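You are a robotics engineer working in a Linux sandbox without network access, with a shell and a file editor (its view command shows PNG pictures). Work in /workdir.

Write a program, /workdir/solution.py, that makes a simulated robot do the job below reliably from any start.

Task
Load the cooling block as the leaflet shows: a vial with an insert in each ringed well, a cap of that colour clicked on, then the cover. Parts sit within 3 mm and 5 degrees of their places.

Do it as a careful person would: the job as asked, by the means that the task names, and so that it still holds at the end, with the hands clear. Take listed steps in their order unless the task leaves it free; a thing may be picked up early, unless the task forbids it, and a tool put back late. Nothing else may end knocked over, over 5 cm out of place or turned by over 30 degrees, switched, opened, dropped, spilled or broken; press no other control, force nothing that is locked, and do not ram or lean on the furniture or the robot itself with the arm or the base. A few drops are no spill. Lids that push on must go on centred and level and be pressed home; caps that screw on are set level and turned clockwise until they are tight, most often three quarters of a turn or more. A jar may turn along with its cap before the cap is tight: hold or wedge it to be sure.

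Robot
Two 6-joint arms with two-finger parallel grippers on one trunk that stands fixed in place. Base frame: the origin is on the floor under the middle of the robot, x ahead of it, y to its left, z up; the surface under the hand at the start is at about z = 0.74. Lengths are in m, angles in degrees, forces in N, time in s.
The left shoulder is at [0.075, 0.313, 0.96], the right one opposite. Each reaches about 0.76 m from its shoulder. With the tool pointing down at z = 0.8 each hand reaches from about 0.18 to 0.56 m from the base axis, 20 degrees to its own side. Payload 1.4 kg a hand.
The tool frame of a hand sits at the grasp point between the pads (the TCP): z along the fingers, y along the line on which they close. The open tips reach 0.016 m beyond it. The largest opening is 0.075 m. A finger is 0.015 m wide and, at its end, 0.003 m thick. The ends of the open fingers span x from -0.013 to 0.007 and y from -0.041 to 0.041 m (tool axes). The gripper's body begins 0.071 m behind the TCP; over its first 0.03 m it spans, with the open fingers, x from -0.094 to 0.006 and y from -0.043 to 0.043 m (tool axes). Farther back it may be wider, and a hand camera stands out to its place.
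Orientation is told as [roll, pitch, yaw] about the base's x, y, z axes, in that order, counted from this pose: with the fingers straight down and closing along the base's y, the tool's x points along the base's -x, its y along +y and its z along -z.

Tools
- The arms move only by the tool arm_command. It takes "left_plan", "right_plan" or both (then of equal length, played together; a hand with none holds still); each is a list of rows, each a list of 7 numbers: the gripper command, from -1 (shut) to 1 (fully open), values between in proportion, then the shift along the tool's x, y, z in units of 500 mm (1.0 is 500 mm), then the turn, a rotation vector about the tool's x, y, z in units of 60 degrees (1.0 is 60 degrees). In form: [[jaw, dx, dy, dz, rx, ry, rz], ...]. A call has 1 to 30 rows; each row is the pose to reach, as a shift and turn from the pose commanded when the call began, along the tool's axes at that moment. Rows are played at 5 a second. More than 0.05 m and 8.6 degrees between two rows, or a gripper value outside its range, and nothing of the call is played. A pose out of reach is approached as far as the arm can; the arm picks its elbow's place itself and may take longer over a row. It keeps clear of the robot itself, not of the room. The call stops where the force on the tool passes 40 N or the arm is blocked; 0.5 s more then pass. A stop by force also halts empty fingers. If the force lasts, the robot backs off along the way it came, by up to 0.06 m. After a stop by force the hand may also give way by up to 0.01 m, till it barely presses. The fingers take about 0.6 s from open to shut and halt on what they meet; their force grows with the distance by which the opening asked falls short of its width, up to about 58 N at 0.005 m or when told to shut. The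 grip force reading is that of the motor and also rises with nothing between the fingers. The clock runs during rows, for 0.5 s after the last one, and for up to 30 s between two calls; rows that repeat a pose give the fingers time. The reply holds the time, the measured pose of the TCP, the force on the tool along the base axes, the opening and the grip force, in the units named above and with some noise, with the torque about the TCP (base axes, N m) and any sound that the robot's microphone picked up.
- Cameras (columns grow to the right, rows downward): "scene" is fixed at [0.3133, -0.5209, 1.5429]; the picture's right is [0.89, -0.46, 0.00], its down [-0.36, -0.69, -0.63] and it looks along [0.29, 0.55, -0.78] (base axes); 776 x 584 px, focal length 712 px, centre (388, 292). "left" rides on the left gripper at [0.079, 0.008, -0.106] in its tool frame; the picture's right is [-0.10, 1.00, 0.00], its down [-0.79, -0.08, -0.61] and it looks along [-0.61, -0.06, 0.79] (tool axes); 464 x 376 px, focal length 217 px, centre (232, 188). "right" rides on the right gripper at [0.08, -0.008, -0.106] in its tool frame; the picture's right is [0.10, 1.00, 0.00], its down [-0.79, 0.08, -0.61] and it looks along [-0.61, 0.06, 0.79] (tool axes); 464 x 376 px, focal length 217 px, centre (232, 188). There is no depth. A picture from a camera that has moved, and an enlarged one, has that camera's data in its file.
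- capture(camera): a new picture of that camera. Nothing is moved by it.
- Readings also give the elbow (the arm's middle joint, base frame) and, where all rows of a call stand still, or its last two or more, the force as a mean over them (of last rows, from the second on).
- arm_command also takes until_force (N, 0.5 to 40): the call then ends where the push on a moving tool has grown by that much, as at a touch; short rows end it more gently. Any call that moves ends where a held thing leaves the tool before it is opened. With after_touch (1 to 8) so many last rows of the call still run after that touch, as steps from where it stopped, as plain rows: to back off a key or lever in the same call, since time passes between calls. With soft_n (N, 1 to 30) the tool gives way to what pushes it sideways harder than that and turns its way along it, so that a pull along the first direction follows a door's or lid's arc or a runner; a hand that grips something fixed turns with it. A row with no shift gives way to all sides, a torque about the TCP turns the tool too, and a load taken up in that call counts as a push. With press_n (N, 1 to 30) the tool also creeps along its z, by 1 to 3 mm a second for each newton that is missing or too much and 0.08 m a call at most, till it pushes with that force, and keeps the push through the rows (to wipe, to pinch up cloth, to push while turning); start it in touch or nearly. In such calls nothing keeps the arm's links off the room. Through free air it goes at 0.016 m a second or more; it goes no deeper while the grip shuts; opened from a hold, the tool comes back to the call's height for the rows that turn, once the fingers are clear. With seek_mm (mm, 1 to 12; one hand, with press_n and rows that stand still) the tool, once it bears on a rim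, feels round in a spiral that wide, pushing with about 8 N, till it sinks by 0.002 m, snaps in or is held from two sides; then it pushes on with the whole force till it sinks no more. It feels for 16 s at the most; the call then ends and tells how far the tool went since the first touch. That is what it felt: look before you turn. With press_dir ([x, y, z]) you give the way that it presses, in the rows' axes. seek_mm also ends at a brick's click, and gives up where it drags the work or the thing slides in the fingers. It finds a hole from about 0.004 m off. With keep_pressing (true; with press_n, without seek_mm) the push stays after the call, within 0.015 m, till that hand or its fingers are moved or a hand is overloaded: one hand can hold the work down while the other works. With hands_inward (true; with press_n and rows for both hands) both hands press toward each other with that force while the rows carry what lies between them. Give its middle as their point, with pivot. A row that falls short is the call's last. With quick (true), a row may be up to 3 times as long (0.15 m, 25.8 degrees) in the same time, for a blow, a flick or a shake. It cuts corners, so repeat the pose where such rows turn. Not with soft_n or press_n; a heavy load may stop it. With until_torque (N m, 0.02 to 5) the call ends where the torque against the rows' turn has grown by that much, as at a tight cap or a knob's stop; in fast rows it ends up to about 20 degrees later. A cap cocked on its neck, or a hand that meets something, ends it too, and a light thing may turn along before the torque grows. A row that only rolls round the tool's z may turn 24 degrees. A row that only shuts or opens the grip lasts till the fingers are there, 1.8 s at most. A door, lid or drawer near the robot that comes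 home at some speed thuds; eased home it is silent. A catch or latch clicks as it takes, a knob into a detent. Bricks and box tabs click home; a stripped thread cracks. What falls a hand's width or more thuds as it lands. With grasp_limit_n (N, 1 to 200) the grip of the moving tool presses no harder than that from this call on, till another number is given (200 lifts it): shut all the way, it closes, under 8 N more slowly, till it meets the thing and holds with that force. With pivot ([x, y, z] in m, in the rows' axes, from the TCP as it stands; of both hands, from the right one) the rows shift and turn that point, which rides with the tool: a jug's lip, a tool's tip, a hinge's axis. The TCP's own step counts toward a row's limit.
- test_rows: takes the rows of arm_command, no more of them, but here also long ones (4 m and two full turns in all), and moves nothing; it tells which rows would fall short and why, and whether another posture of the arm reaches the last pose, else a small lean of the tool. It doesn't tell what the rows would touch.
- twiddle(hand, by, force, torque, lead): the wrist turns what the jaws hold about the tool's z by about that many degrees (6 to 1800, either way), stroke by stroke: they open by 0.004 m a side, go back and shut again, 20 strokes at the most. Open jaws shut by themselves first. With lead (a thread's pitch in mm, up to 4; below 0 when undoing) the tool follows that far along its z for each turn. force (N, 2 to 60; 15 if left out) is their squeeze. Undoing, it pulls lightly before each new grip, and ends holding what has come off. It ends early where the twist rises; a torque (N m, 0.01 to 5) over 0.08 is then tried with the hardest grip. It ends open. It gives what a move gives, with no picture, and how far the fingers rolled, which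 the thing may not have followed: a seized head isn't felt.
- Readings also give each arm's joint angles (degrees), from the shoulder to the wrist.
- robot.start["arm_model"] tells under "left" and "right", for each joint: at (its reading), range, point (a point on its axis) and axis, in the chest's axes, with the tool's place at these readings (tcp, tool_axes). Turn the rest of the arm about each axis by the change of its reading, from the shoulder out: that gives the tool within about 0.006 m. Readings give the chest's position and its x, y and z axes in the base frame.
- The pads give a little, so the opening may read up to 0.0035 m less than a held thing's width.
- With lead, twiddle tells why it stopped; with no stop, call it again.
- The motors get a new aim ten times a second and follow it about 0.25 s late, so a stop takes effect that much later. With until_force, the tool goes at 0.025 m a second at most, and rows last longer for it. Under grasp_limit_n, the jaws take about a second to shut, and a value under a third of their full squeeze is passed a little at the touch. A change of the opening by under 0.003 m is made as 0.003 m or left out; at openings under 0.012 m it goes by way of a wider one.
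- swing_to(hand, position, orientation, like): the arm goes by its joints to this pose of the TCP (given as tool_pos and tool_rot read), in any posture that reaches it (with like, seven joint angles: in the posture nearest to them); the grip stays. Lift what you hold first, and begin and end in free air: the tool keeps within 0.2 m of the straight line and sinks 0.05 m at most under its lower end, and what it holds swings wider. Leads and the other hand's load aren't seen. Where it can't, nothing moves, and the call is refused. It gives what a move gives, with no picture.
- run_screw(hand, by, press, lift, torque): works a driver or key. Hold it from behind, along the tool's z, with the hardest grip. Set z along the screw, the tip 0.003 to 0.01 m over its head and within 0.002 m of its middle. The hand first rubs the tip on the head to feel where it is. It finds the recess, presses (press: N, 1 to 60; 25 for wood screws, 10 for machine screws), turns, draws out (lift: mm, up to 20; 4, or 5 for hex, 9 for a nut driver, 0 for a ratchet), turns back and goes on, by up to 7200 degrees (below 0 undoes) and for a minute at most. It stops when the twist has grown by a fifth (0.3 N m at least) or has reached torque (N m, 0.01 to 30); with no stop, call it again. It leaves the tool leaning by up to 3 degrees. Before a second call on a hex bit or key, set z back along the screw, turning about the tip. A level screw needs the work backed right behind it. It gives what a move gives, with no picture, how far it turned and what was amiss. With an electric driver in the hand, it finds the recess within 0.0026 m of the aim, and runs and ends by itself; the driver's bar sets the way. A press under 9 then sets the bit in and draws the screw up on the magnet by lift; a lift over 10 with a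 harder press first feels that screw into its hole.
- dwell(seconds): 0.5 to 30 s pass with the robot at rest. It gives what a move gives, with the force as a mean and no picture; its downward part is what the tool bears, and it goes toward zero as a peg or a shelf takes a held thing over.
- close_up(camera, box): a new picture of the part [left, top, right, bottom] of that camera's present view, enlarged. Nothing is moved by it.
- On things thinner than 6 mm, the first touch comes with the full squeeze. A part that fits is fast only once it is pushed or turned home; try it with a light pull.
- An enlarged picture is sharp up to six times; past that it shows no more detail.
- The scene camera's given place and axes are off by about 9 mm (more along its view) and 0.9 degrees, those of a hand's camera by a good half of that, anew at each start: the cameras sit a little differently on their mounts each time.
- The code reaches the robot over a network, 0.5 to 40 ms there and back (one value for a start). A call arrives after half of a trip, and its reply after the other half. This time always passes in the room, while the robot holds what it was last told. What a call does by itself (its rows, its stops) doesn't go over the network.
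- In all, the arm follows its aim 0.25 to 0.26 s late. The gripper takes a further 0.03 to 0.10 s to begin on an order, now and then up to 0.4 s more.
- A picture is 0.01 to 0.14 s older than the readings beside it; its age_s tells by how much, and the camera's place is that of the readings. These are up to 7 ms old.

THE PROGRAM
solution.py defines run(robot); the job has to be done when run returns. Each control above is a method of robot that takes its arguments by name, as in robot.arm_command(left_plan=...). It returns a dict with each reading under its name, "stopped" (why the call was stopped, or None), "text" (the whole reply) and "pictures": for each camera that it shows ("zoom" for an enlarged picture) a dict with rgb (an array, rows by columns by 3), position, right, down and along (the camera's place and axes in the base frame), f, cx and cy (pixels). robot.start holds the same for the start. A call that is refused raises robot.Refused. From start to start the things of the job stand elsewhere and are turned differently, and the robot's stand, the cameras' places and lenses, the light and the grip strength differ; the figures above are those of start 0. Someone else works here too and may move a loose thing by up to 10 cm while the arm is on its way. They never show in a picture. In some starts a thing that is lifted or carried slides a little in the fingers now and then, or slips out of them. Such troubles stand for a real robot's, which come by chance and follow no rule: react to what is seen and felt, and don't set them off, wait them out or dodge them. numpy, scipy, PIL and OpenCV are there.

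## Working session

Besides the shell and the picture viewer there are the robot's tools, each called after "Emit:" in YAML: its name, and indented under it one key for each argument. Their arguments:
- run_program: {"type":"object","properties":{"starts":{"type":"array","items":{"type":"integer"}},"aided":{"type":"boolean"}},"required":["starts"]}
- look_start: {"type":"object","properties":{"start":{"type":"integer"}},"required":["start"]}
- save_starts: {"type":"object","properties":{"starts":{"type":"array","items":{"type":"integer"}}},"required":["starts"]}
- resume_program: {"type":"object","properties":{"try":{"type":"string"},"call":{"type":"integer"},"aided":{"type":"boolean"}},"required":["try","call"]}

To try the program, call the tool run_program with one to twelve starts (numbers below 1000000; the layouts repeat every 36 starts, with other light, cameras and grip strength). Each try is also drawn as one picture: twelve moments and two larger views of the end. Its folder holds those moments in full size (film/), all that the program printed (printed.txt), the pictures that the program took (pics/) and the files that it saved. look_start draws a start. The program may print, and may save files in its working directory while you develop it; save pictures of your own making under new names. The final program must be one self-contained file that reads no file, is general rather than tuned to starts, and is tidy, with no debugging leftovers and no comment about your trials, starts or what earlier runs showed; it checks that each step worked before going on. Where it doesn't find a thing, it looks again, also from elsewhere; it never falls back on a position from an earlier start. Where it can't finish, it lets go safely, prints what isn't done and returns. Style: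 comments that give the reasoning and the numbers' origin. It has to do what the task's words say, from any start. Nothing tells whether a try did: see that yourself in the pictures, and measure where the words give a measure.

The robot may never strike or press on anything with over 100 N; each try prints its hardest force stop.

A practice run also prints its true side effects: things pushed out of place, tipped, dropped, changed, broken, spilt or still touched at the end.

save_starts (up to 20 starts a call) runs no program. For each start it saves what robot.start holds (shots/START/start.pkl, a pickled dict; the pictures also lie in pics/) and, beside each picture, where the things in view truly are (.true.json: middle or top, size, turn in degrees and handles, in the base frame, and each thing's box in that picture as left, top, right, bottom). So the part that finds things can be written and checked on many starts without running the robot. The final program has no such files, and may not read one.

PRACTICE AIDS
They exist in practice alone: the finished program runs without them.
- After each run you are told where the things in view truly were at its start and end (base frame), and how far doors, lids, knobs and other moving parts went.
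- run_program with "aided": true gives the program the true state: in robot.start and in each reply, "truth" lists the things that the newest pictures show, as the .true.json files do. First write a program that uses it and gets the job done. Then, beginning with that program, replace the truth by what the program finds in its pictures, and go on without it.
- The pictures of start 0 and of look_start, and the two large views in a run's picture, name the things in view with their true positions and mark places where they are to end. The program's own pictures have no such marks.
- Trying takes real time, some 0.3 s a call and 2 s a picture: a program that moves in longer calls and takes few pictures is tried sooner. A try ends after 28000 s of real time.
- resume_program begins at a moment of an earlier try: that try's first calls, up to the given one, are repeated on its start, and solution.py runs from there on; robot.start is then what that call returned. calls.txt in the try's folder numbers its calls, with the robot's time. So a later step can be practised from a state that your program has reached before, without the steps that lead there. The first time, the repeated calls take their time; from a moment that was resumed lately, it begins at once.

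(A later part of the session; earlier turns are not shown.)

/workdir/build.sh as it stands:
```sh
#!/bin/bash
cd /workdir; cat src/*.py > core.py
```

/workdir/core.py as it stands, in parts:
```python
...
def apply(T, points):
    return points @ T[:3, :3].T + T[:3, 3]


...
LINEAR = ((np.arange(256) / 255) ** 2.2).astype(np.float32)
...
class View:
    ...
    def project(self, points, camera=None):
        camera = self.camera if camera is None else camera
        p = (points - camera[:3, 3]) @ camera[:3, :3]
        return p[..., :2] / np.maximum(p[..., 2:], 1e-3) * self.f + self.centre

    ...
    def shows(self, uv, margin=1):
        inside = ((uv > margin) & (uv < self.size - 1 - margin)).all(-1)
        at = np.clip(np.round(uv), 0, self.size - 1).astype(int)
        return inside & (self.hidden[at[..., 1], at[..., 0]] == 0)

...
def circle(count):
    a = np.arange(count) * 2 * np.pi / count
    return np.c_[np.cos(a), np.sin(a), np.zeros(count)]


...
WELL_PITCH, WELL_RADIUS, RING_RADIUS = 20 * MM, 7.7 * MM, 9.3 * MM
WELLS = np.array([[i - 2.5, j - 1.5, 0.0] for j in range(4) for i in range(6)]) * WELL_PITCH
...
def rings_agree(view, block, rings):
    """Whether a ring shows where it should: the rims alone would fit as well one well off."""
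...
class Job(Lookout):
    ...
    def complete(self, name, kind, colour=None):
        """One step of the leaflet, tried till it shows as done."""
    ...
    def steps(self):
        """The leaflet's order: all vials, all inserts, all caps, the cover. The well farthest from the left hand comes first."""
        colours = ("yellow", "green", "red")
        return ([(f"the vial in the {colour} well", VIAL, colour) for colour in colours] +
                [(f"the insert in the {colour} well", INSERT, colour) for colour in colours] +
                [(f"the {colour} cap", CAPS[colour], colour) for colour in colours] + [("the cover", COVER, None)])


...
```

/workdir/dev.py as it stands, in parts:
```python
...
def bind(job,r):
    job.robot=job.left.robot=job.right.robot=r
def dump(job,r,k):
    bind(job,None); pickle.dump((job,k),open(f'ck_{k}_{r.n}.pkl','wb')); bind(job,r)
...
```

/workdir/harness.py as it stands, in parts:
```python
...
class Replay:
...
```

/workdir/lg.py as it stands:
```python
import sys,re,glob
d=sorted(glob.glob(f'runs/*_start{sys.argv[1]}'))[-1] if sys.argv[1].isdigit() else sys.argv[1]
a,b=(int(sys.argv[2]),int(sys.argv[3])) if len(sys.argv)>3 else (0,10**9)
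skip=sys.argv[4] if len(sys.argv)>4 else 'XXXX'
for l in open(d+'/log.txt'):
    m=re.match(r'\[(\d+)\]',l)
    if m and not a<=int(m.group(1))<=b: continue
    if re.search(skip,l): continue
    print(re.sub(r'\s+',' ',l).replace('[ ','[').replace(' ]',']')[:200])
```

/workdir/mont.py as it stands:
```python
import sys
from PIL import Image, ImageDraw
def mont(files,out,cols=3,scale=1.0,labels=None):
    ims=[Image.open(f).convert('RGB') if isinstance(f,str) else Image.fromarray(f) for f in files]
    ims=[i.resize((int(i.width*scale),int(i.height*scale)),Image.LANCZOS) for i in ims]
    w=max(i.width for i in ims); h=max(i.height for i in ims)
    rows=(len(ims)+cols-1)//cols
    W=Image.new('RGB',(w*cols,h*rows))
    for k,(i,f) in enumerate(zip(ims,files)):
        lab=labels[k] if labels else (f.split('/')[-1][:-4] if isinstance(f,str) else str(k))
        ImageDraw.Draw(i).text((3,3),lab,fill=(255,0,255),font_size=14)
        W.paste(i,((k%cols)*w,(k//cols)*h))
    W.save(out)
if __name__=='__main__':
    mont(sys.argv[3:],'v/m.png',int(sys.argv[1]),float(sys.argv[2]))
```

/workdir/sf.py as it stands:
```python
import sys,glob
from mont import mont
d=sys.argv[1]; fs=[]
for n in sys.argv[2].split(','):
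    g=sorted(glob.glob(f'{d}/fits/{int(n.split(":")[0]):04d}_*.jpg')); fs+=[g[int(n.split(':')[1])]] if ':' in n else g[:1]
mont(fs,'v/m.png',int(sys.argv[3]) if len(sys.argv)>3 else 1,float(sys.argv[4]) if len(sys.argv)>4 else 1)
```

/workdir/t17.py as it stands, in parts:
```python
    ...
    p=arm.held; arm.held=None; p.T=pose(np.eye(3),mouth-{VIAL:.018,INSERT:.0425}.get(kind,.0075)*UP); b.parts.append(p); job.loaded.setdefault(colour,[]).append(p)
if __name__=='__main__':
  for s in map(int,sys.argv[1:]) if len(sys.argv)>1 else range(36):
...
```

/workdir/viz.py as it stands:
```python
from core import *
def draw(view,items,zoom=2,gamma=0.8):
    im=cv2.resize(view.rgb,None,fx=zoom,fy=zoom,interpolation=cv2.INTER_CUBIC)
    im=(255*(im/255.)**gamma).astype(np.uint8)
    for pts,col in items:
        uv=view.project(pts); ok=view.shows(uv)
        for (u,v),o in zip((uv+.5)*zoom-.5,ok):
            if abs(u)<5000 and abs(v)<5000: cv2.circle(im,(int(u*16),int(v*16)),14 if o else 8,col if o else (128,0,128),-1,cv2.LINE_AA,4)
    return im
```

```bash
cd /workdir && python lg.py 44 328 800 'board' | cut -c1-230
```

```text
[328] set down [293.25 72.39 755.2] az -130.8 lean -41.4 [-0.64 -0.75 0.17] 
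[334] down [268.68 46.47 256.32 -1721.27 -553.66 1194.79] 
[345] survey [0.57 0.11 0.74] False [('insert', -0, [0.358, 0.089, 0.743])] 
[354] survey [0.49 0.19 0.74] True [('insert', -0, [0.358, 0.089, 0.743]), ('insert', -0.1, [0.426, 0.096, 0.745]), ('red cap', 1, [0.455, 0.143, 0.752]), ('yellow cap', 1, [0.442, 0.232, 0.752]), ('g
[354] == pick insert az 7.8 lean 0 0.0179 [-4. 0. 14.] gap 5.3 cost -0.552 
[356] look insert True 0.785 [144] [1.41 -3.05 -2.07 -6.42 47.08 -21.04] 
[358] look insert False 0.725 [131] [0.23 1.27 0.29 4.47 -38.04 9.34] 
[363] at grasp [-0.31 0.32 -0.3 -0.12 -1.22 3.2] 
[364] grip 6.7 
[365] set down [301.82 81.84 758.33] az -130.5 lean -3.2 [0.65 0.76 0.] 
[371] down [-0.8 -0.55 1.16 3.41 -1.48 -3.66] 
[385] survey [0.29 0.07 0.74] False [('insert', 0, [0.36, 0.089, 0.743]), ('insert', -0, [0.289, 0.066, 0.744]), ('red cap', 1, [0.455, 0.14, 0.752]), ('yellow cap', 1, [0.442, 0.229, 0.752]), ('green
[385] == pick insert az -35.2 lean 0 0.0179 [-4. 0. 14.] gap 2.5 cost 0.802 
[387] look insert False 0.84 [144] [0.07 -0.41 -1.35 6.64 9.42 -0.02] 
[389] look insert False 0.771 [144] [-0.59 -0.39 1.94 13.49 19.15 -7.83] 
[390] at grasp [0.5 0.26 0.06 0.81 -2. -0.67] 
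[391] grip 6.7 
[392] set down [340.73 126.07 756.17] az -120.9 lean 1.8 [0.51 0.86 0.] 
[397] down [-0.79 0.49 0.75 0.89 5.34 1.78] 
[409] survey [0.33 0.11 0.74] False [('insert', -0, [0.329, 0.106, 0.744]), ('insert', -0.1, [0.289, 0.064, 0.743]), ('red cap', 1, [0.456, 0.144, 0.752]), ('yellow cap', 1, [0.442, 0.231, 0.752]), ('
[409] == pick insert az -120.3 lean 0 0.0179 [-4. 0. 14.] gap 3.6 cost 1.2 
[411] look insert False 0.938 [130] [1.3 3. -1.47 -14.25 8.33 -19.] 
[413] look insert False 0.908 [130] [-0.18 0.48 0.69 8.57 -5.23 3.39] 
[414] at grasp [0.55 -0.2 -0.65 0.94 -0.81 -1.53] 
[415] grip 6.7 
[416] set down [337.12 116.26 758.35] az 49.6 lean 1.7 [0.65 0.76 -0.] 
[422] down [-0.86 -1.14 -0.69 0.33 -0.14 -4.89] 
[434] survey [0.33 0.11 0.74] False [('insert', -0.1, [0.289, 0.064, 0.744]), ('insert', 0, [0.326, 0.107, 0.743]), ('red cap', 1, [0.457, 0.142, 0.751]), ('yellow cap', 1, [0.442, 0.231, 0.753]), ('g
[434] == pick insert az 49.6 lean -35.0 0.0179 [-4. 0. 14.] gap 1.7 cost 6.0 
[436] look insert False 0.912 [113] [1.12 -0.3 3.97 7. -5.96 -0.08] 
[438] look insert False 0.954 [130] [-0.44 -0.31 0.34 2.91 -2.48 -5.09] 
[442] at grasp [2.22 -1.2 1.24 -4.67 -6.02 -2.64] 
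[443] grip 6.7 
[447] way in: az -35.4 lean 52.9 
[450] no registration left 
[451] no registration right 
[451] TROUBLE the insert in the green well the block isn't where it was 
[452] way in: az -35.4 lean 52.9 
[454] no registration left 
[455] no registration right 
[455] TROUBLE the insert in the green well the block isn't where it was 
[456] set down [340.73 120.52 761.94] az 49.9 lean -27.1 [0.64 0.75 0.17] 
[460] down [0.06 -0.04 2.27 -6.71 5.88 3.13] 
[474] survey [0.33 0.11 0.74] False [('insert', -0.1, [0.289, 0.065, 0.744]), ('insert', -0, [0.327, 0.108, 0.744]), ('red cap', 1, [0.456, 0.143, 0.752]), ('yellow cap', 1, [0.442, 0.231, 0.753]), ('
[474] == pick insert az 49.1 lean 0 0.0179 [-4. 0. 14.] gap 5.0 cost 0.246 
[476] look insert False 0.946 [130] [2.83 -2.78 -2.55 2.6 -2.25 4.71] 
[478] look insert False 0.985 [130] [-1.39 -0.43 3.39 11.74 -10.06 1.38] 
[481] at grasp [-0.2 2.13 -0.83 3.38 0.79 5.54] 
[482] grip 6.4 
[483] set down [336.42 115.48 758.32] az 49.2 lean -0.467 [0.65 0.76 -0.] 
[488] down [-0.11 0.2 1.25 0.07 3.37 -1.59] 
[500] survey [0.33 0.11 0.74] False [('insert', -0.1, [0.289, 0.065, 0.744]), ('insert', -0.1, [0.328, 0.111, 0.743]), ('red cap', 1, [0.457, 0.143, 0.751]), ('yellow cap', 0, [0.44, 0.231, 0.755]), (
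[500] == pick insert az -129.8 lean 0 0.0179 [-4. 0. 14.] gap 2.9 cost 1.8 
[502] look insert False 0.954 [130] [2.66 3.45 -2.36 -30.34 25.24 -27.05] 
[504] look insert False 0.892 [130] [-0.13 0.23 0.91 -0.67 0.59 4.34] 
[507] at grasp [1.5 -2.15 -0.63 -11.47 -9.53 -0.82] 
[508] grip 6.7 
[509] set down [282.76 59.34 758.43] az -130.3 lean 1.4 [-0.65 -0.76 -0.] 
[514] down [-0.42 -0.84 -0.9 4.21 -2.7 -2.72] 
[526] survey [0.29 0.07 0.74] False [('insert', -0.1, [0.329, 0.112, 0.744]), ('insert', -0, [0.29, 0.064, 0.744]), ('red cap', 1, [0.457, 0.143, 0.751]), ('yellow cap', 0, [0.44, 0.231, 0.755]), ('gr
[526] == pick insert az -130.7 lean -42.0 0.0179 [-4. 0. 14.] gap 0.861 cost 7.4 
[528] look insert False 1.0 [86] [0.87 3.8 2.75 2.96 -2.54 -7.52] 
[530] look insert False 1.0 [130] [0.6 0.96 0.04 10.17 -8.87 1.06] 
[534] TROUBLE the insert in the green well the fingers met something on the way down 
[548] insert shows (30, 18.5) 
[548] #### step 5 the insert in the red well 402 
[548] == pick insert az 48.3 lean 0 0.0179 [-4. 0. 14.] gap 4.8 cost 0.222 
[550] look insert False 0.954 [130] [2.37 -3.08 -2.38 16.29 -14.5 11.29] 
[552] look insert False 0.931 [130] [-0.73 -0.35 1.75 -15.77 13.72 -6.91] 
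[553] at grasp [-0.11 0.14 0.15 -1.95 4.43 1.45] 
[554] grip 6.7 
[555] set down [324.67 98.76 757.16] az -120.8 lean 3.3 [-0.51 -0.86 0.] 
[561] down [0.2 -0.86 1.18 2.41 0.87 -1.] 
[573] survey [0.33 0.11 0.74] False [('insert', -0, [0.331, 0.103, 0.744]), ('red cap', 1, [0.456, 0.144, 0.752]), ('yellow cap', 1, [0.443, 0.231, 0.752]), ('green cap', 1, [0.448, 0.189, 0.752])] 
[573] == pick insert az -120.3 lean -42.0 0.0179 [-4. 0. 14.] gap 0.26 cost 8.0 
[575] look insert False 0.913 [92] [-0.34 1.48 10.6 -4.64 2.71 -11.51] 
[577] look insert False 1.0 [130] [1.27 3.03 -7.91 2.57 -1.54 -0.49] 
[580] TROUBLE the insert in the red well the fingers met something on the way down 
[592] no registration right 
[592] insert shows (33.5, 18.5) 
[592] #### step 6 the yellow cap 435 
[592] == pick yellow cap az -10.2 lean 20.0 0.0256 [1. 0. 13.] gap 4.7 cost -3.8 
[594] look yellow cap True 0.747 [75] [-0.42 -0.89 -0.65 0.13 7.61 0.] 
[596] look yellow cap True 0.873 [79] [0.21 0.69 -0.23 -0.52 2.37 0.] 
[598] at grasp [0.3 -0.4 0.52 -0.29 -4.72 -2.7] 
[599] grip 14.5 
[600] way in: az -29.5 lean 20.1 
[604] no registration right 
[604] held [0.77 0.62] [62 16] [0.53 0.16 -2.2 -0.61 -2.36 0.23] 
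[604] vial [0.78 0.73] [95 89] [-0.06 0.46 0. -2.83 7.53 0.] 
[604] error [-3.32 3.07 42.] turn [-0.13 -0.05 -0.] [-7.4 5.6 0.3] 
[607] no registration right 
[607] held [0.89 0.44] [61 18] [0.21 -0.03 -0.38 8.32 3.64 -3.04] 
[607] vial [0.78 0.91] [72 69] [0.31 0.11 0. 2.46 -1.28 -0.] 
[607] error [0.71 -0.47 2.75] turn [-0.36 0.21 -0.] [4.5 -3.1 -0.4] 
[610] held [0.93 0.9] [61 20] [-0.22 -0.12 0.3 14.83 2.26 -5.46] 
[610] error [1.1 -0.99 -6.04] turn [-0.51 0.55 -0.] [-0.6 -0.4 0.8] 
[610] in after 2 
[611] push 6 [-2.5 1.4 5.] 
[612] push 12 [-2.3 1.8 10.6] 
[613] push 16 snap [-1.2 1.1 14.] 
[614] down [0.21 -1.26 -7.56] [0. 0.8 0.5] 
[618] placed [0.9 0.97] [105 105] [0.22 -0.82 0.16 2.29 -3.22 0.] 
[618] #### step 7 the green cap 456 
[618] == pick green cap az -16.0 lean 20.0 0.0256 [1. 0. 13.] gap 4.6 cost -3.8 
[621] look green cap True 0.74 [77] [0.36 -4.15 -0.43 0.92 4.9 0.] 
[623] look green cap True 0.835 [79] [0.45 -0.21 -0.29 -2.11 -0.71 -0.] 
[626] at grasp [0.56 0.46 0.1 -3.23 -2.51 3.28] 
[627] grip 14.7 
[628] way in: az -35.4 lean 20.1 
[632] held [0.51 0.5] [65 26] [0.68 0.2 -1.26 -13.9 8.4 5.17] 
[632] vial [0.93 0.82] [95 107] [0.08 0.22 0. 3.16 6.42 0.] 
[632] error [-0.22 4.22 37.29] turn [1.26 -0.1 0.] [-1.6 1.5 -0.6] 
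[635] held [0.49 0.85] [65 20] [0.15 0.16 0. -18.03 26.56 6.89] 
[635] vial [0.79 0.7] [76 104] [0.45 -0.1 0. -2. -11.59 -0.] 
[635] error [0.86 0.12 4.16] turn [1.98 0.4 0.] [-1.4 0. 0.1] 
[637] no registration left 
[638] held [0.48 0.52] [66 29] [0.05 0.13 0.37 -24.68 40.65 10.6] 
[638] TROUBLE the green cap it doesn't show in the hand as it should 
[640] way in: az -35.5 lean 22.1 
[643] held [0.52 0.55] [64 29] [-0.14 -0.03 0.1 -5.22 -2.63 2.14] 
[643] vial [0.89 0.91] [95 108] [-0.65 0.06 0. -3.87 -10.35 -0.] 
[643] error [-0.06 -1.79 39.69] turn [0.32 -0.47 0.] [0.5 0.2 -1.1] 
[645] no registration left 
[646] held [0.48 0.65] [64 26] [-0.06 -0.02 0.08 7.16 -5.26 -2.83] 
[646] vial [0.86 0.67] [74 103] [-0.54 -0.48 0. -8.09 -11.73 0.] 
[646] error [1.29 -0.38 2.88] turn [-0.15 -0.02 -0.] [-0.1 0.1 -0.2] 
[649] held [0.52 0.65] [65 20] [0.17 -0.08 -0.23 -0.63 1. 0.24] 
[649] error [0.27 1.82 -6.26] turn [0.3 0.14 0.] [0.1 0.2 0.9] 
[649] in after 2 
[650] push 6 [2.1 -1. 5.9] 
[651] push 12 [0.9 -1.2 11.1] 
[652] push 16 [1.2 -2.3 15.2] 
[653] push 20 snap [1.2 -0.3 18.8] 
[654] down [-0.23 0.42 -7.79] [1.9 -2.1 1.4] 
[658] placed [0.85 0.46] [105 105] [1.27 0.03 0.02 13.72 5.04 0.] 
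[658] #### step 8 the red cap 489 
[658] == pick red cap az -21.4 lean 28.0 0.0256 [3.5 0. 13.] gap 6.1 cost -3.5 
[661] look red cap True 0.75 [76] [0.08 -4.2 -0.45 1.08 0.93 0.] 
[663] look red cap True 0.821 [78] [-0.26 -0.04 -0.07 -5.04 -1.71 0.] 
[666] at grasp [0.23 -0.19 0.62 -2.54 -0.5 0.95] 
[667] grip 14.7 
[668] way in: az -28.2 lean 28.2 
[672] held [0.9 0.96] [71 28] [0.22 0.09 -2.68 4.14 7.94 -2.23] 
[672] vial [0.87 0.65] [95 107] [-0.14 0.28 0. -5.15 -4.23 0.] 
[672] error [2.11 2.9 41.75] turn [0.26 0.23 0.] [-1.4 1. -0.1] 
[675] held [0.9 0.97] [71 31] [0.02 0.06 0.03 -9.62 -5.17 5.22] 
[675] vial [0.88 0.58] [74 107] [0.03 0.06 0. -3.85 -4.54 0.] 
[675] error [-0.12 2.72 2.52] turn [0.48 -0.68 0.] [0.4 0.4 1.4] 
[678] held [0.89 0.97] [71 31] [0.02 -0.02 -0.05 3.74 1.52 -2.02] 
[678] vial [0.84 0.6] [73 105] [-0.13 -0.01 0. -4.29 -0.15 -0.] 
[678] error [-0.92 0.43 1.8] turn [-0.14 0.3 -0.] [-1.9 0.6 0.1] 
[681] held [0.94 0.9] [71 31] [0.04 0.01 -0.05 -0.45 3.18 0.24] 
[681] vial [0.87 0.62] [77 99] [0.17 -0.38 0.01 14.02 33.99 0.] 
[681] error [1.35 0.1 0.12] turn [-0.25 -0.33 -0.] [-2.1 1. 3.2] 
[685] no registration right 
[685] held [0.79 0.87] [71 31] [-0.11 -0.12 0.14 5.72 -1.54 -3.12] 
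[685] vial [0.89 0.63] [80 107] [0.18 -0.34 0.01 12.32 32.58 0.] 
[685] error [3.51 -1.11 0.] turn [-0.78 -0.44 -0.] [0.4 -0.4 5.7] 
[688] no registration right 
[688] held [0.87 0.94] [71 31] [0.1 0.09 -0.11 -3.9 -0.51 2.12] 
[688] vial [0.83 0.63] [76 106] [-0.21 0.3 0. 10.69 9.13 -0.] 
[688] error [1.7 1.55 1.69] turn [0.32 0.3 0.] [-0.4 1. -0.8] 
[691] held [0.9 0.9] [71 31] [-0.04 -0.09 0.02 7.18 -1.76 -3.89] 
[691] vial [0.89 0.56] [83 114] [-0. 0.01 0. 10.39 9.56 -0.] 
[691] error [0.73 -0.4 3.61] turn [-0.53 -0.03 -0.] [0.6 -1.1 1.3] 
[694] no registration right 
[694] held [0.85 0.9] [71 31] [0.01 0.04 0.01 -2.39 3.94 1.3] 
[694] vial [0.86 0.62] [80 106] [0.27 -0.26 0. 11.24 20.88 -0.] 
[694] error [2.73 -1.46 0.14] turn [-0.32 -0.52 -0.] [-0.2 -0.1 2.1] 
[697] no registration right 
[697] held [0.89 1.] [71 31] [0.05 0.08 -0.08 -6.38 1.59 3.48] 
[697] vial [0.87 0.58] [77 107] [-0.04 0.16 0. 3.69 3.68 -0.] 
[697] error [-0.37 -0.4 1.82] turn [0.53 -0.24 0.] [1. 0. -0.3] 
[700] held [0.87 0.97] [71 31] [0.04 -0.01 -0.06 -1.52 -2.26 0.83] 
[700] vial [0.86 0.61] [76 102] [0.26 -0.25 0. 6.91 13.16 -0.] 
[700] error [1.07 -2.39 0.16] turn [-0.21 -0.87 -0.] [-1.1 -0.5 2.3] 
[703] no registration right 
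[703] held [0.83 0.9] [71 31] [-0.01 0.07 -0. -3.87 -1.12 2.11] 
[703] vial [0.84 0.54] [82 109] [-0.47 0.5 0. 11.48 9.42 -0.] 
[703] error [1.34 -0.75 2.8] turn [0.33 -0.29 0.] [-1.4 -0.2 0.4] 
[706] no registration right 
[706] held [0.86 0.94] [71 31] [-0.05 -0.05 0.06 -2.83 -8.14 1.55] 
[706] error [0.7 0.77 -6.05] turn [0.08 -0.61 0.] [-1.7 0.4 0.6] 
[706] in after 11 
[707] push 6 [-1. 1. 5.2] 
[708] push 12 [-0.7 1.5 11.2] 
[709] push 16 snap [0.8 -0.8 14.] 
[710] down [-0.8 -0.09 -7.32] [-0.6 -0.4 1.1] 
[714] no registration right 
[714] placed [0.89 0.94] [105 105] [0. 0.75 0.2 -2.41 -8.69 0.] 
[714] #### step 9 the cover 523 
[714] == pick cover az 16.6 lean 28.0 0.0276 [1. 0. 13.] gap 84.3 cost -4.5 
[716] look cover False 0.826 [574] [2. 0.33 -0.26 1.8 -0.76 -4.85] 
[718] look cover False 0.834 [566] [-0.08 0.97 0.08 -0.14 0.1 1.65] 
[721] at grasp [-3.73 -2.97 -3.35 -3.98 9.29 -1.89] 
[722] grip 17.0 
[727] way in: az 21.4 lean 33.3 
[731] no registration left 
[731] held [0.78 0.6] [554 264] [0.21 0.23 -0.1 -1.74 -4.37 1.13] 
[731] error [-1.31 -2.91 40.88] turn [-0.04 0.5 -0.02] [-1.7 -0.4 -2.1] 
[734] no registration left 
[734] held [0.75 0.52] [554 337] [0.33 -0.09 -0.19 1.12 10.25 -1.95] 
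[734] error [-1.09 -3.33 3.04] turn [-0.83 0.86 -0.13] [-0.2 -1. -0.5] 
[737] no registration left 
[737] held [0.78 0.5] [555 348] [0.01 0.2 -0.21 -3.61 4.97 1.6] 
[737] error [-1.6 -2.14 0.96] turn [-0.32 0.87 0.02] [1.2 0.3 -0.9] 
[740] no registration left 
[740] held [0.69 0.58] [557 339] [-0.16 -0.12 0.21 0.86 -4.85 -3.29] 
[740] error [-0.57 -1.34 3.1] turn [-0.14 -0.33 0.15] [0.8 0.3 -2.4] 
[743] no registration left 
[743] held [0.61 0.69] [543 373] [2.48 0.55 -2.09 0.49 34.99 12.69] 
[743] error [0.64 1.41 0.15] turn [0.04 1.02 -0.6] [-0.3 -0.2 2.8] 
[747] no registration left 
[747] held [0.67 0.6] [547 368] [0.78 -0.47 -0.21 -8.55 28.21 -17.93] 
[747] error [5.42 1.33 -0.18] turn [-0.05 0.18 0.96] [0.5 0.4 2.] 
[750] held [0.68 0.63] [555 335] [-0.13 0.05 0.03 -0.34 -3.47 -3.28] 
[750] error [-0.81 -3.08 1.98] turn [-0.34 -0.36 0.44] [1.5 -0.1 -2.3] 
[753] no registration left 
[753] held [0.68 0.75] [555 344] [-0.03 -0.06 0.01 -0.57 1.52 0.99] 
[753] error [-0.07 1.67 4.1] turn [0.3 0.03 0.02] [-0.5 -0.7 -1.1] 
[756] no registration left 
[756] held [0.67 0.7] [552 363] [-0.14 0.21 0.04 -2.01 -1.69 -2.19] 
[756] error [-0.4 -0.2 -5.24] turn [-0.04 -0.2 -0.05] [0.4 0.4 -1.3] 
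[756] in after 8 
[758] down [1.44 -0.89 -17.95] [-1.1 -0.5 -0.6] 
[762] no registration left 
[762] placed [0.7 0.64] [499 437] [0.14 -0.29 -0.13 0.76 -0.2 -0.49] 
```

```bash
cd /workdir && cat > rp.py <<'EOF'
"""replay a run offline from a checkpoint: python rp.py RUN CK_STEP n_steps ; dumps registration inputs"""
import sys,glob,pickle,os,copy
import numpy as np
import core,dev,harness
def load(d,k):
    ck=glob.glob(f'{d}/ck_{k}_*.pkl')[0]; job,k0=pickle.load(open(ck,'rb'))
    r=harness.Replay(d); r.n=int(ck.split('_')[-1][:-4]); dev.bind(job,r); return job,r
if __name__=='__main__':
    d=sys.argv[1]; out=[]
    reg=core.register
    for k in map(int,sys.argv[2].split(',')):
        job,r=load(d,k)
        def register(view,block,skip=(),slack=0.004):
            c=reg(view,block,skip,slack)
            v=copy.copy(view); v.light=None
            out.append((r.n,v,block,dict(job.bench.rings),slack,c)); return c
        core.register=register
        try: job.complete(*job.steps()[k])
        except Exception as e: print(k,r.n,repr(e))
    pickle.dump(out,open('v/regs.pkl','wb')); print(len(out))
EOF
./build.sh; time python rp.py runs/021_start44 0,1,2,3,6,7,8,9 2>&1 | tail; python - <<'EOF'
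import pickle,sys
sys.path.insert(0,'/workdir')
import harness
s,log,_=pickle.load(open('/workdir/runs/021_start44/calls.pkl','rb'))
for i in list(range(528,536))+list(range(576,582))+list(range(438,444)):
    n,kw,r=log[i]
    if isinstance(r,dict) and 'left_tool_pos' in r: print(i+1,n,r['left_tool_pos'],r['left_tool_rot'],r['left_contact_force'],r['left_ft_torque'],r['left_joint angles'])
EOF
```

```text
the insert in the yellow well: the block isn't where it was
the insert in the yellow well: the block isn't where it was
the green cap: it doesn't show in the hand as it should
169
529 arm_command [0.2772, 0.0518, 0.7902] [-0.8, 42.6, -131.5] [0.0, 1.5, 1.4] [0.0, 0.0, 0.04] [71.1, 51.8, 0.0, 95.5, 58.0, 125.6, -51.9]
531 arm_command [0.2768, 0.0553, 0.7908] [-1.5, 42.9, -131.8] [-0.2, 1.2, 0.6] [0.01, -0.03, 0.0] [71.0, 51.6, 0.0, 96.0, 58.2, 125.6, -51.9]
532 arm_command [0.2797, 0.0498, 0.7916] [-0.6, 42.4, -131.2] [-0.4, 0.3, 0.8] [0.02, -0.03, 0.0] [70.7, 51.8, 0.0, 94.7, 58.3, 125.6, -52.1]
533 arm_command [0.2762, 0.0565, 0.7932] [-3.1, 43.5, -133.2] [0.0, -1.4, -0.1] [0.01, 0.02, 0.02] [71.0, 51.8, 0.0, 95.5, 59.6, 125.7, -52.2]
534 arm_command [0.2796, 0.0553, 0.7876] [-2.2, 43.2, -132.1] [-0.9, 0.1, 0.1] [0.03, 0.01, 0.01] [70.5, 52.6, 0.0, 95.1, 58.5, 125.7, -52.2]
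535 arm_command [0.279, 0.0556, 0.7866] [-2.5, 43.3, -132.3] [0.3, 0.8, 0.3] [0.01, 0.0, 0.02] [70.6, 52.9, 0.0, 95.0, 58.6, 125.7, -52.1]
536 arm_command [0.2797, 0.0563, 0.8782] [-4.2, 43.9, -133.5] [0.6, -0.5, -0.3] [0.0, 0.04, -0.02] [70.4, 41.7, 0.0, 91.6, 74.5, 125.7, -52.3]
578 arm_command [0.3228, 0.0923, 0.7726] [-1.5, 42.6, -121.6] [0.0, 0.4, 0.9] [0.04, 0.05, 0.02] [60.3, 55.3, 0.0, 93.4, 56.5, 125.6, -52.5]
579 arm_command [0.3226, 0.0906, 0.7737] [-1.0, 42.8, -121.7] [-0.2, -0.6, -0.8] [0.02, 0.0, -0.01] [60.6, 55.2, 0.0, 93.4, 56.6, 125.8, -52.4]
580 arm_command [0.3224, 0.0887, 0.7679] [-1.6, 43.0, -122.1] [-1.0, 2.5, 5.4] [-0.52, 0.28, -0.02] [60.8, 56.7, 0.0, 92.2, 56.8, 125.8, -52.3]
581 arm_command [0.3225, 0.0892, 0.7686] [-1.8, 43.1, -122.1] [1.3, -0.6, 1.0] [-0.02, -0.02, 0.0] [60.7, 56.6, 0.0, 92.2, 57.0, 125.8, -52.3]
582 arm_command [0.3232, 0.0883, 0.8522] [-1.9, 43.1, -122.6] [-0.5, -0.2, -1.1] [-0.03, 0.01, -0.01] [60.7, 45.1, 0.0, 91.3, 69.3, 125.9, -52.6]
439 arm_command [0.3356, 0.125, 0.7732] [1.6, 35.4, 50.6] [0.1, -0.5, 0.4] [0.01, 0.01, 0.02] [11.8, 49.0, 0.0, 100.4, 50.4, 60.0, 56.6]
440 arm_command [0.3337, 0.127, 0.761] [2.3, 35.7, 51.5] [0.1, -0.4, 0.2] [0.03, 0.03, -0.01] [11.5, 50.9, 0.0, 100.7, 48.7, 59.9, 56.8]
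441 arm_command [0.3377, 0.1255, 0.7621] [1.3, 35.0, 50.4] [0.8, -0.3, -0.9] [0.0, 0.01, -0.05] [11.7, 50.7, 0.0, 100.0, 48.7, 60.2, 56.5]
442 arm_command [0.3332, 0.1266, 0.7606] [2.2, 35.4, 51.3] [0.2, 0.0, -0.6] [-0.01, -0.03, 0.01] [11.6, 50.7, 0.0, 100.9, 48.4, 60.1, 56.9]
443 arm_command [0.3326, 0.1257, 0.7611] [2.0, 35.7, 51.4] [1.9, 0.5, -0.1] [-0.03, 0.0, -0.03] [11.6, 50.7, 0.0, 101.0, 48.3, 59.8, 57.0]
444 arm_command [0.332, 0.1262, 0.7822] [2.3, 35.8, 51.5] [0.6, 0.2, -1.7] [0.04, -0.01, -0.01] [11.6, 47.4, 0.0, 101.2, 51.6, 59.8, 56.9]
real	0m36.368s
user	0m59.669s
sys	0m1.266s
```

```bash
cd /workdir && python sf.py runs/021_start44 528,530,575,577,436,438 3 0.8 && echo ok
```

```text
ok
```

View /workdir/v/m.png

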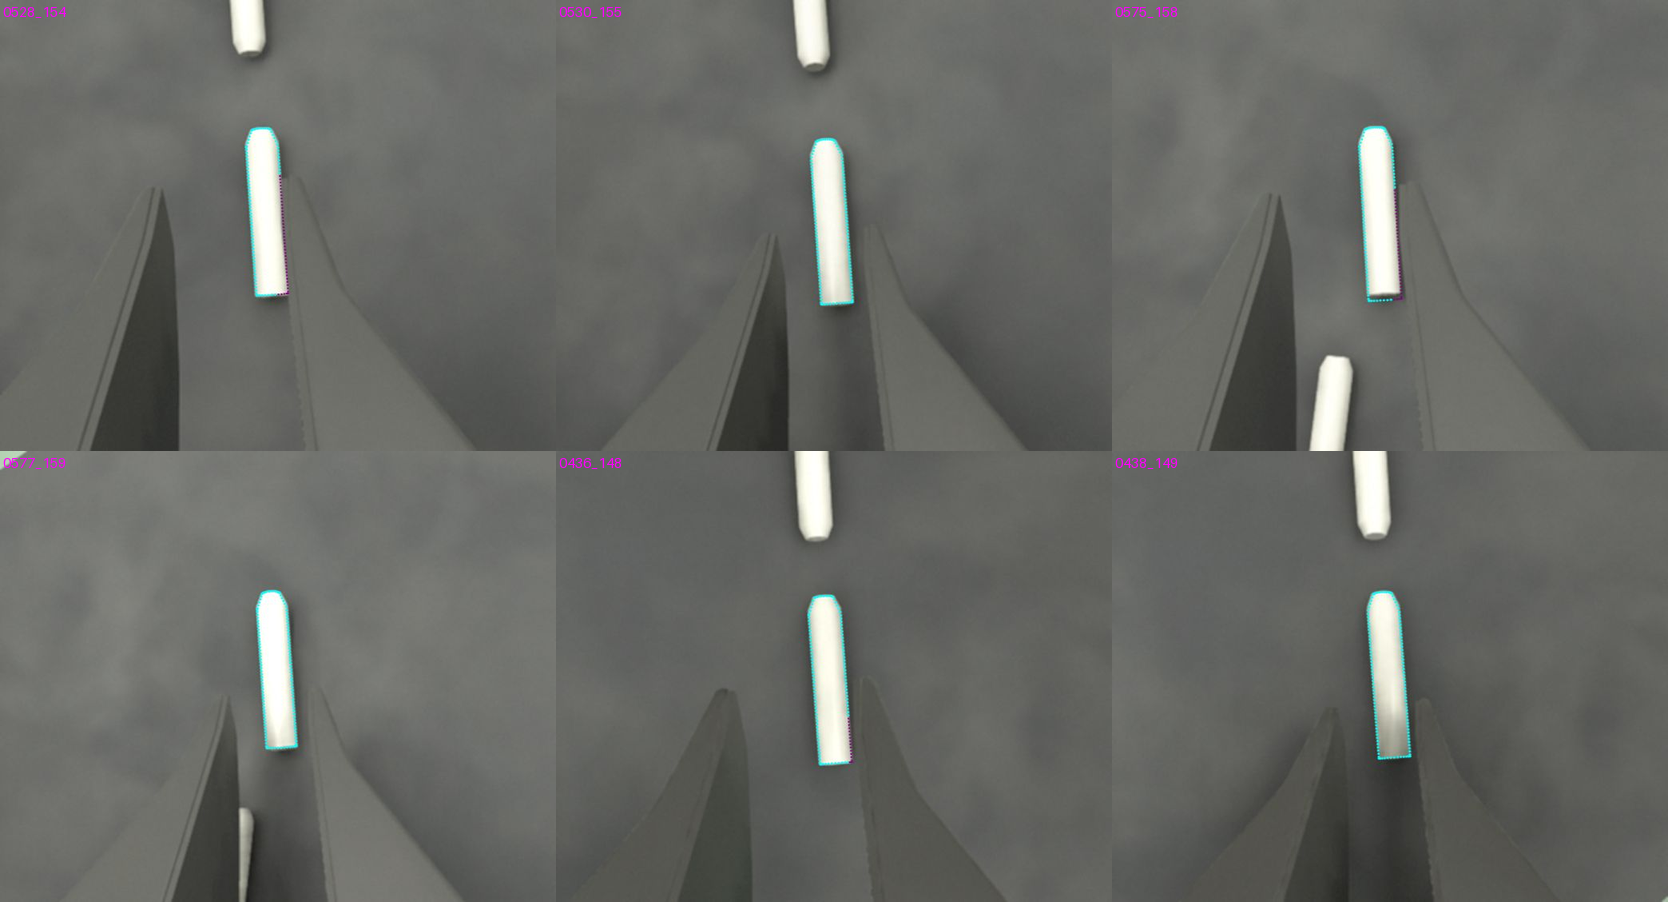

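```bash
cd /workdir && python - <<'EOF'
import pickle,sys
import harness
s,log,_=pickle.load(open('/workdir/runs/021_start44/calls.pkl','rb'))
print(s['arm_model']['left']['range'], s['arm_model']['left']['at'])
for i in (526,528,533,579):
    n,kw,r=log[i]; print(i+1,r['text'][:700]); print()
import numpy as np
Q=np.array([r['left_joint angles'] for n,kw,r in log if isinstance(r,dict) and 'left_joint angles' in r]); print(Q.min(0),Q.max(0))
EOF
```

```text
[[-148.0, 173.0], [-88.0, 118.0], [0.0, 0.0], [2.0, 175.0], [-88.0, 88.0], [2.0, 178.0], [-118.0, 118.0]] [0.29, 17.6, 0.0, 88.43, 74.2, 89.85, 0.27]
527 clock: 753.7
left_tool_pos: [0.2753, 0.0504, 0.8467]
left_tool_rot: [-1.7, 42.9, -132.0]
left_contact_force: [-0.5, 1.9, 0.5]
left_mean force: [-0.24, 1.36, 0.47]
left_ft_torque: [-0.03, 0.01, 0.06]
left_width: 0.0177
left_finger_force: 0.1
left_joint angles: [71.4, 44.7, 0.0, 93.6, 67.9, 125.3, -51.4]
left_elbow: [0.1261, 0.105, 1.1481]
right_tool_pos: [0.3629, -0.3239, 0.9814]
right_tool_rot: [1.5, 2.2, 0.0]
right_contact_force: [-0.6, 0.2, 0.2]
right_mean force: [-0.48, 0.17, -0.36]
right_ft_torque: [0.02, 0.01, 0.01]
right_width: 0.075
right_finger_force: 0.0
right_joint angles: [-4.6, 18.9, 0.0, 82.7, 80.8, 88.6, -4.5]
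right_elbow: [0.1649, -0.3081, 1.21]
left joints allow a turn about 

529 clock: 756.7
left_tool_pos: [0.2772, 0.0518, 0.7902]
left_tool_rot: [-0.8, 42.6, -131.5]
left_contact_force: [0.0, 1.5, 1.4]
left_ft_torque: [0.0, 0.0, 0.04]
left_width: 0.0177
left_finger_force: 0.1
left_joint angles: [71.1, 51.8, 0.0, 95.5, 58.0, 125.6, -51.9]
left_elbow: [0.134, 0.0849, 1.1231]
left hand out of reach, approached as far as the arm can: row 12 (row 12: the arm would meet the robot's body; short by 0.009 m and 0.0 degrees)
right_tool_pos: [0.3629, -0.3239, 0.9814]
right_tool_rot: [1.5, 2.2, 0.0]
right_contact_force: [0.0, 0.6, -0.2]
right_ft_torque: [0.0, -0.02, -0.04]
right_width: 0.075
right_finger_force: 0.1
right_joint angles: [-4.6, 18.9, 0.0, 82.7, 80.8, 88.6, -4.5]
ri

534 clock: 763.8
left_tool_pos: [0.2796, 0.0553, 0.7876]
left_tool_rot: [-2.2, 43.2, -132.1]
left_contact_force: [-0.9, 0.1, 0.1]
left_ft_torque: [0.03, 0.01, 0.01]
left_width: 0.0177
left_finger_force: 0.0
left_joint angles: [70.5, 52.6, 0.0, 95.1, 58.5, 125.7, -52.2]
left_elbow: [0.1371, 0.0831, 1.1198]
left hand out of reach, approached as far as the arm can: row 7 (row 7: the arm would meet the robot's body; short by 0.004 m and 0.0 degrees)
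right_tool_pos: [0.363, -0.3237, 0.9813]
right_tool_rot: [1.5, 2.2, 0.0]
right_contact_force: [-0.8, 0.5, -1.0]
right_ft_torque: [0.0, 0.01, -0.04]
right_width: 0.075
right_finger_force: 0.0
right_joint angles: [-4.6, 18.9, 0.0, 82.6, 80.8, 88.6, -4.5]
r

580 clock: 841.1
left_tool_pos: [0.3224, 0.0887, 0.7679]
left_tool_rot: [-1.6, 43.0, -122.1]
left_contact_force: [-1.0, 2.5, 5.4]
left_mean force: [-0.86, 2.66, 6.18]
left_ft_torque: [-0.52, 0.28, -0.02]
left_width: 0.0175
left_finger_force: 0.0
left_joint angles: [60.8, 56.7, 0.0, 92.2, 56.8, 125.8, -52.3]
left_elbow: [0.178, 0.0898, 1.105]
right_tool_pos: [0.3629, -0.3232, 0.9817]
right_tool_rot: [1.5, 1.9, -0.2]
right_contact_force: [-0.8, 0.0, 0.2]
right_mean force: [0.08, -0.09, -0.07]
right_ft_torque: [0.02, 0.01, -0.02]
right_width: 0.075
right_finger_force: 0.1
right_joint angles: [-4.5, 18.6, 0.0, 82.8, 80.6, 88.7, -4.3]
right_elbow: [0.164, -0.3081, 1.2101]
left joints allow a turn abo

[-15.1   1.1   0.   44.2 -31.5  59.8 -82.3] [ 71.4  59.6   0.  141.6  78.9 125.9  77. ]
```

```bash
cd /workdir && cat > t19.py <<'EOF'
import pickle,sys,cv2,numpy as np
from core import *
import viz
from mont import mont
R=pickle.load(open('v/regs.pkl','rb'))
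ims=[];labs=[];seen=set()
for n,v,block,rings,slack,c in R:
    v.light=cv2.GaussianBlur(LINEAR[v.rgb],(0,0),0.7)
    if slack>0.005: continue
    ok=c is not None
    if ok:
        f=v.camera; v.camera=c; ag=rings_agree(v,block,rings); 
    if not ok or not ag:
        pts=apply(block,(WELLS[:,None]+WELL_RADIUS*circle(24)).reshape(-1,3))
        print(n,'reg',ok,int(v.shows(v.project(pts)).sum()),end=' | ')
        if n in map(int,sys.argv[1].split(',')) :
            ims.append(viz.draw(v,[(pts,(0,255,255))],1.3)); labs.append(f'{n} {ok}')
mont(ims,'v/m.png',3,1,labs)
EOF
python t19.py 149,150,154,604,637,685,731,762,592
```

```text
149 reg True 270 | 150 reg True 208 | 154 reg True 202 | 157 reg True 302 | 160 reg True 336 | 164 reg True 340 | 168 reg True 325 | 172 reg True 327 | 176 reg True 327 | 179 reg True 246 | 180 reg True 328 | 200 reg True 100 | 200 reg False 67 | 200 reg True 123 | 217 reg True 219 | 220 reg True 292 | 223 reg True 278 | 226 reg True 313 | 229 reg True 260 | 232 reg True 312 | 604 reg True 182 | 607 reg True 344 | 637 reg True 221 | 645 reg True 199 | 685 reg True 187 | 688 reg True 188 | 694 reg True 185 | 697 reg True 187 | 703 reg True 188 | 706 reg True 188 | 714 reg True 188 | 731 reg True 331 | 734 reg True 332 | 737 reg True 331 | 740 reg True 332 | 743 reg True 332 | 747 reg True 333 | 753 reg True 337 | 756 reg True 341 | 762 reg True 340 | 
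```

View /workdir/v/m.png

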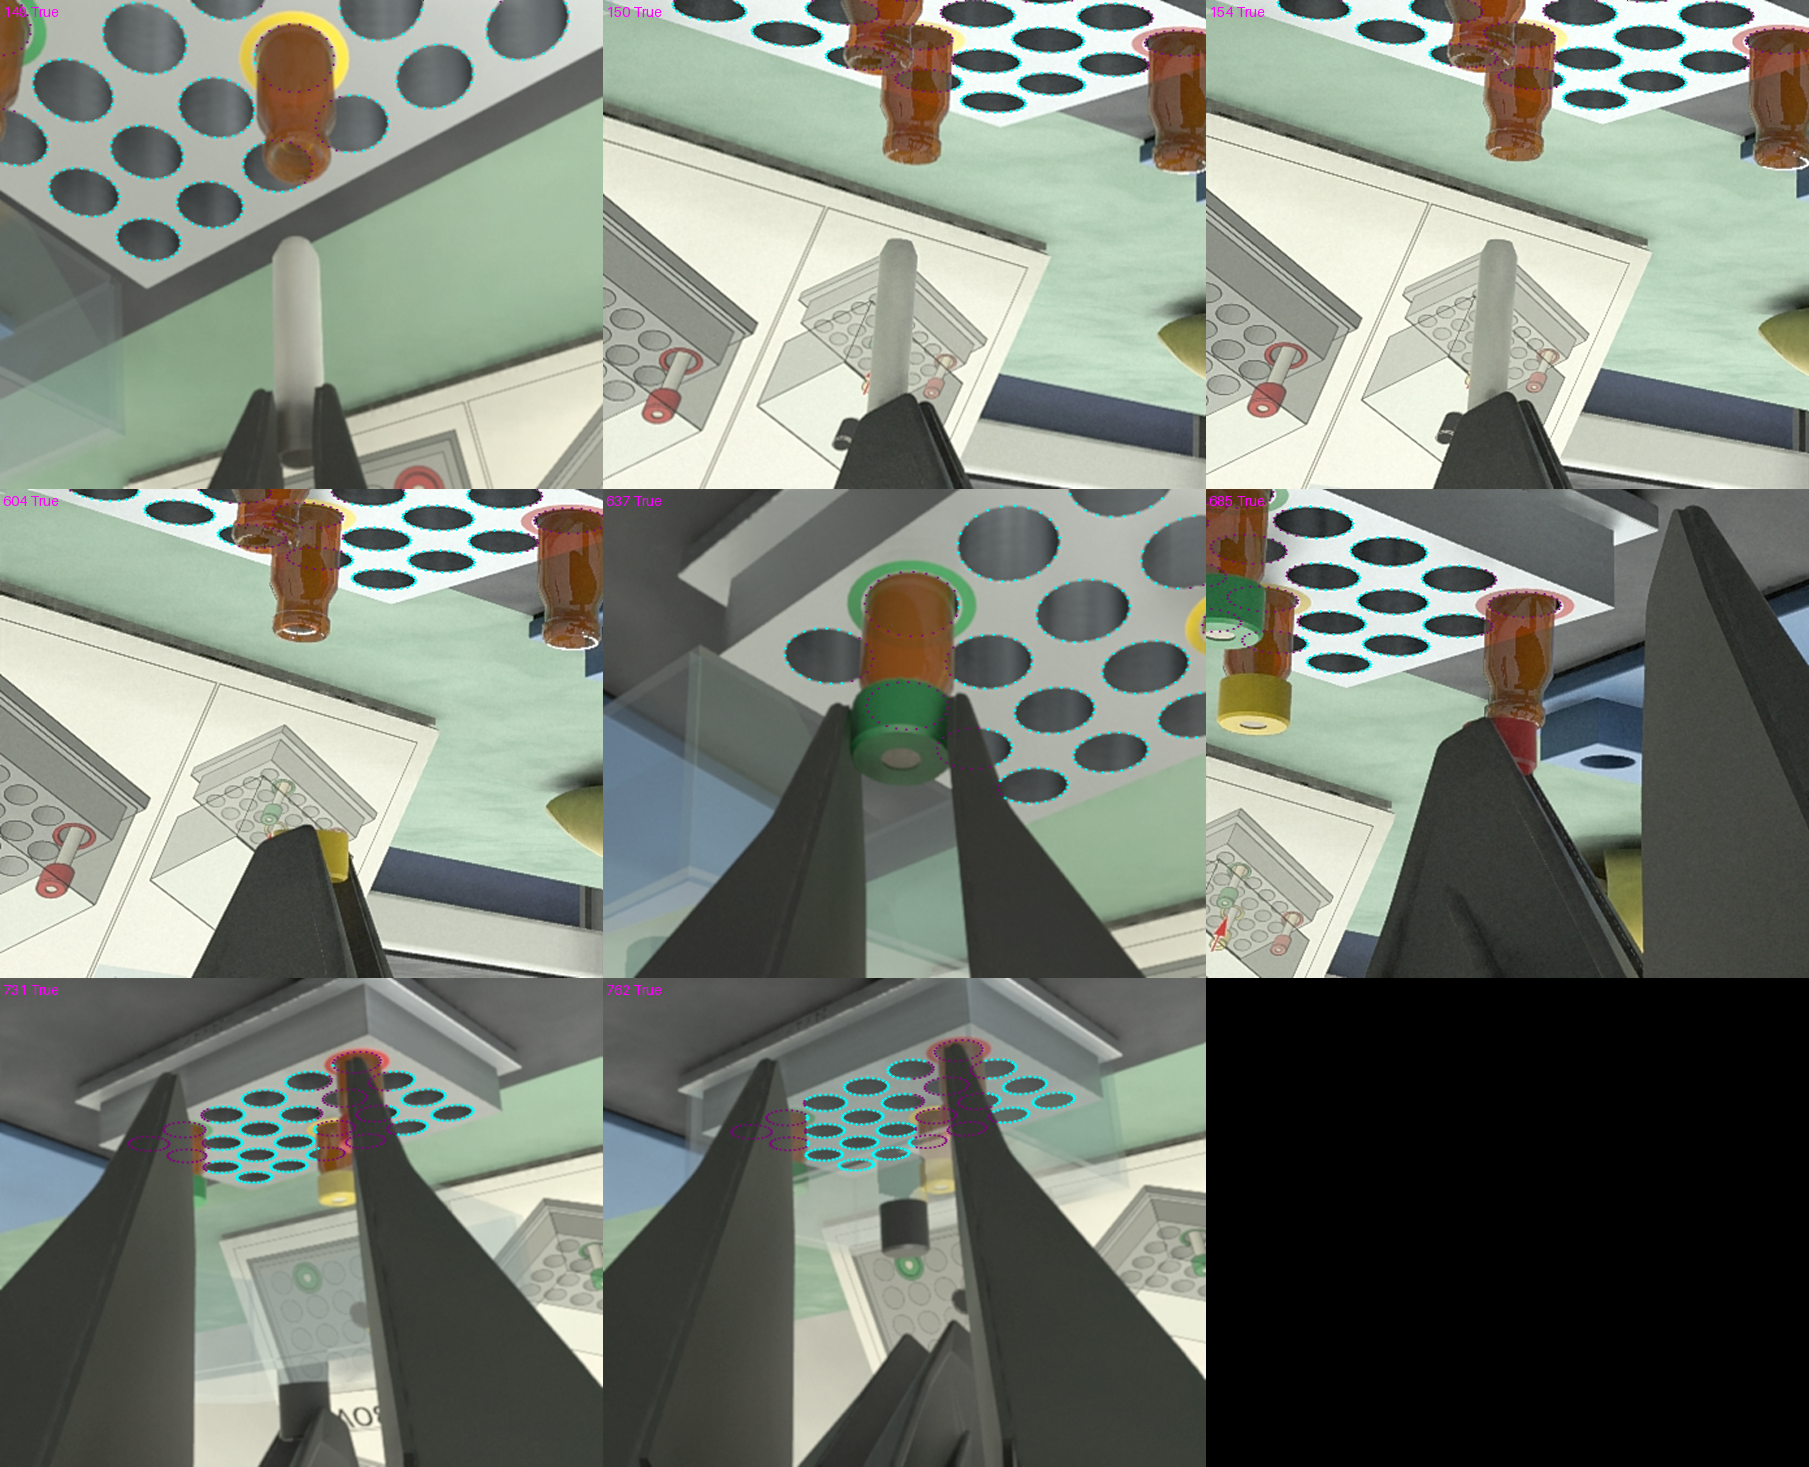

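```bash
cd /workdir && python - <<'EOF'
import pickle,sys
import harness,numpy as np
np.set_printoptions(precision=4,suppress=True,linewidth=200)
s,log,_=pickle.load(open('/workdir/runs/021_start44/calls.pkl','rb'))
print(log[528][2].keys())
for i in range(713,724):
    n,kw,r=log[i]
    if isinstance(r,dict) and 'right_tool_pos' in r: print(i+1,n,len(kw.get('right_plan',[])),np.array(kw['right_plan'][-1][1:4])*500 if 'right_plan' in kw else '',r['right_tool_pos'],r['right_tool_rot'],r['right_contact_force'],r['right_width'])
EOF
python sf.py runs/021_start44 632,638,658 1 1.0 && echo ok
```

```text
dict_keys(['stopped', 'text', 'clock', 'left_tool_pos', 'left_tool_rot', 'left_contact_force', 'left_ft_torque', 'left_width', 'left_finger_force', 'left_joint angles', 'left_elbow', 'left hand out of reach, approached as far as the arm can', 'right_tool_pos', 'right_tool_rot', 'right_contact_force', 'right_ft_torque', 'right_width', 'right_finger_force', 'right_joint angles', 'right_elbow', "left joints allow a turn about the tool's z of", 'chest position', 'chest axes', 'pictures'])
715 arm_command 10 [ -93.031  -124.4544   49.3473] [0.4921, -0.1717, 0.8454] [-0.8, -25.7, 17.5] [-1.2, -0.5, 0.2] 0.0278
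717 arm_command 7 [ 3.6014  2.316  12.3505] [0.4987, -0.1683, 0.8341] [-0.5, -25.8, 17.3] [0.4, 0.1, 1.2] 0.0278
719 arm_command 6 [ 6.4257  0.7121 15.3675] [0.4996, -0.1679, 0.8184] [-0.5, -26.1, 17.3] [0.5, -0.1, 0.3] 0.0278
720 arm_command 4 [-4.4208 -1.2189 -4.6238] [0.5008, -0.1684, 0.8194] [-0.5, -26.3, 17.2] [0.2, 1.1, -0.4] 0.0278
721 arm_command 5 [-0.1057  3.0029 -0.0999] [0.501, -0.166, 0.8197] [-0.5, -26.5, 17.4] [0.4, 0.4, 0.1] 0.0278
722 arm_command 6 [0. 0. 0.] [0.5005, -0.1664, 0.8195] [-0.4, -26.5, 17.4] [-0.1, -0.1, -0.1] 0.017
723 arm_command 11 [-17.1694  -0.9726 -21.8774] [0.4987, -0.1672, 0.8373] [-0.5, -25.8, 17.3] [-0.4, 0.8, -2.1] 0.017
724 arm_command 0  [0.4988, -0.1672, 0.8374] [-0.5, -25.8, 17.3] [0.7, -0.3, -1.9] 0.017
ok
```

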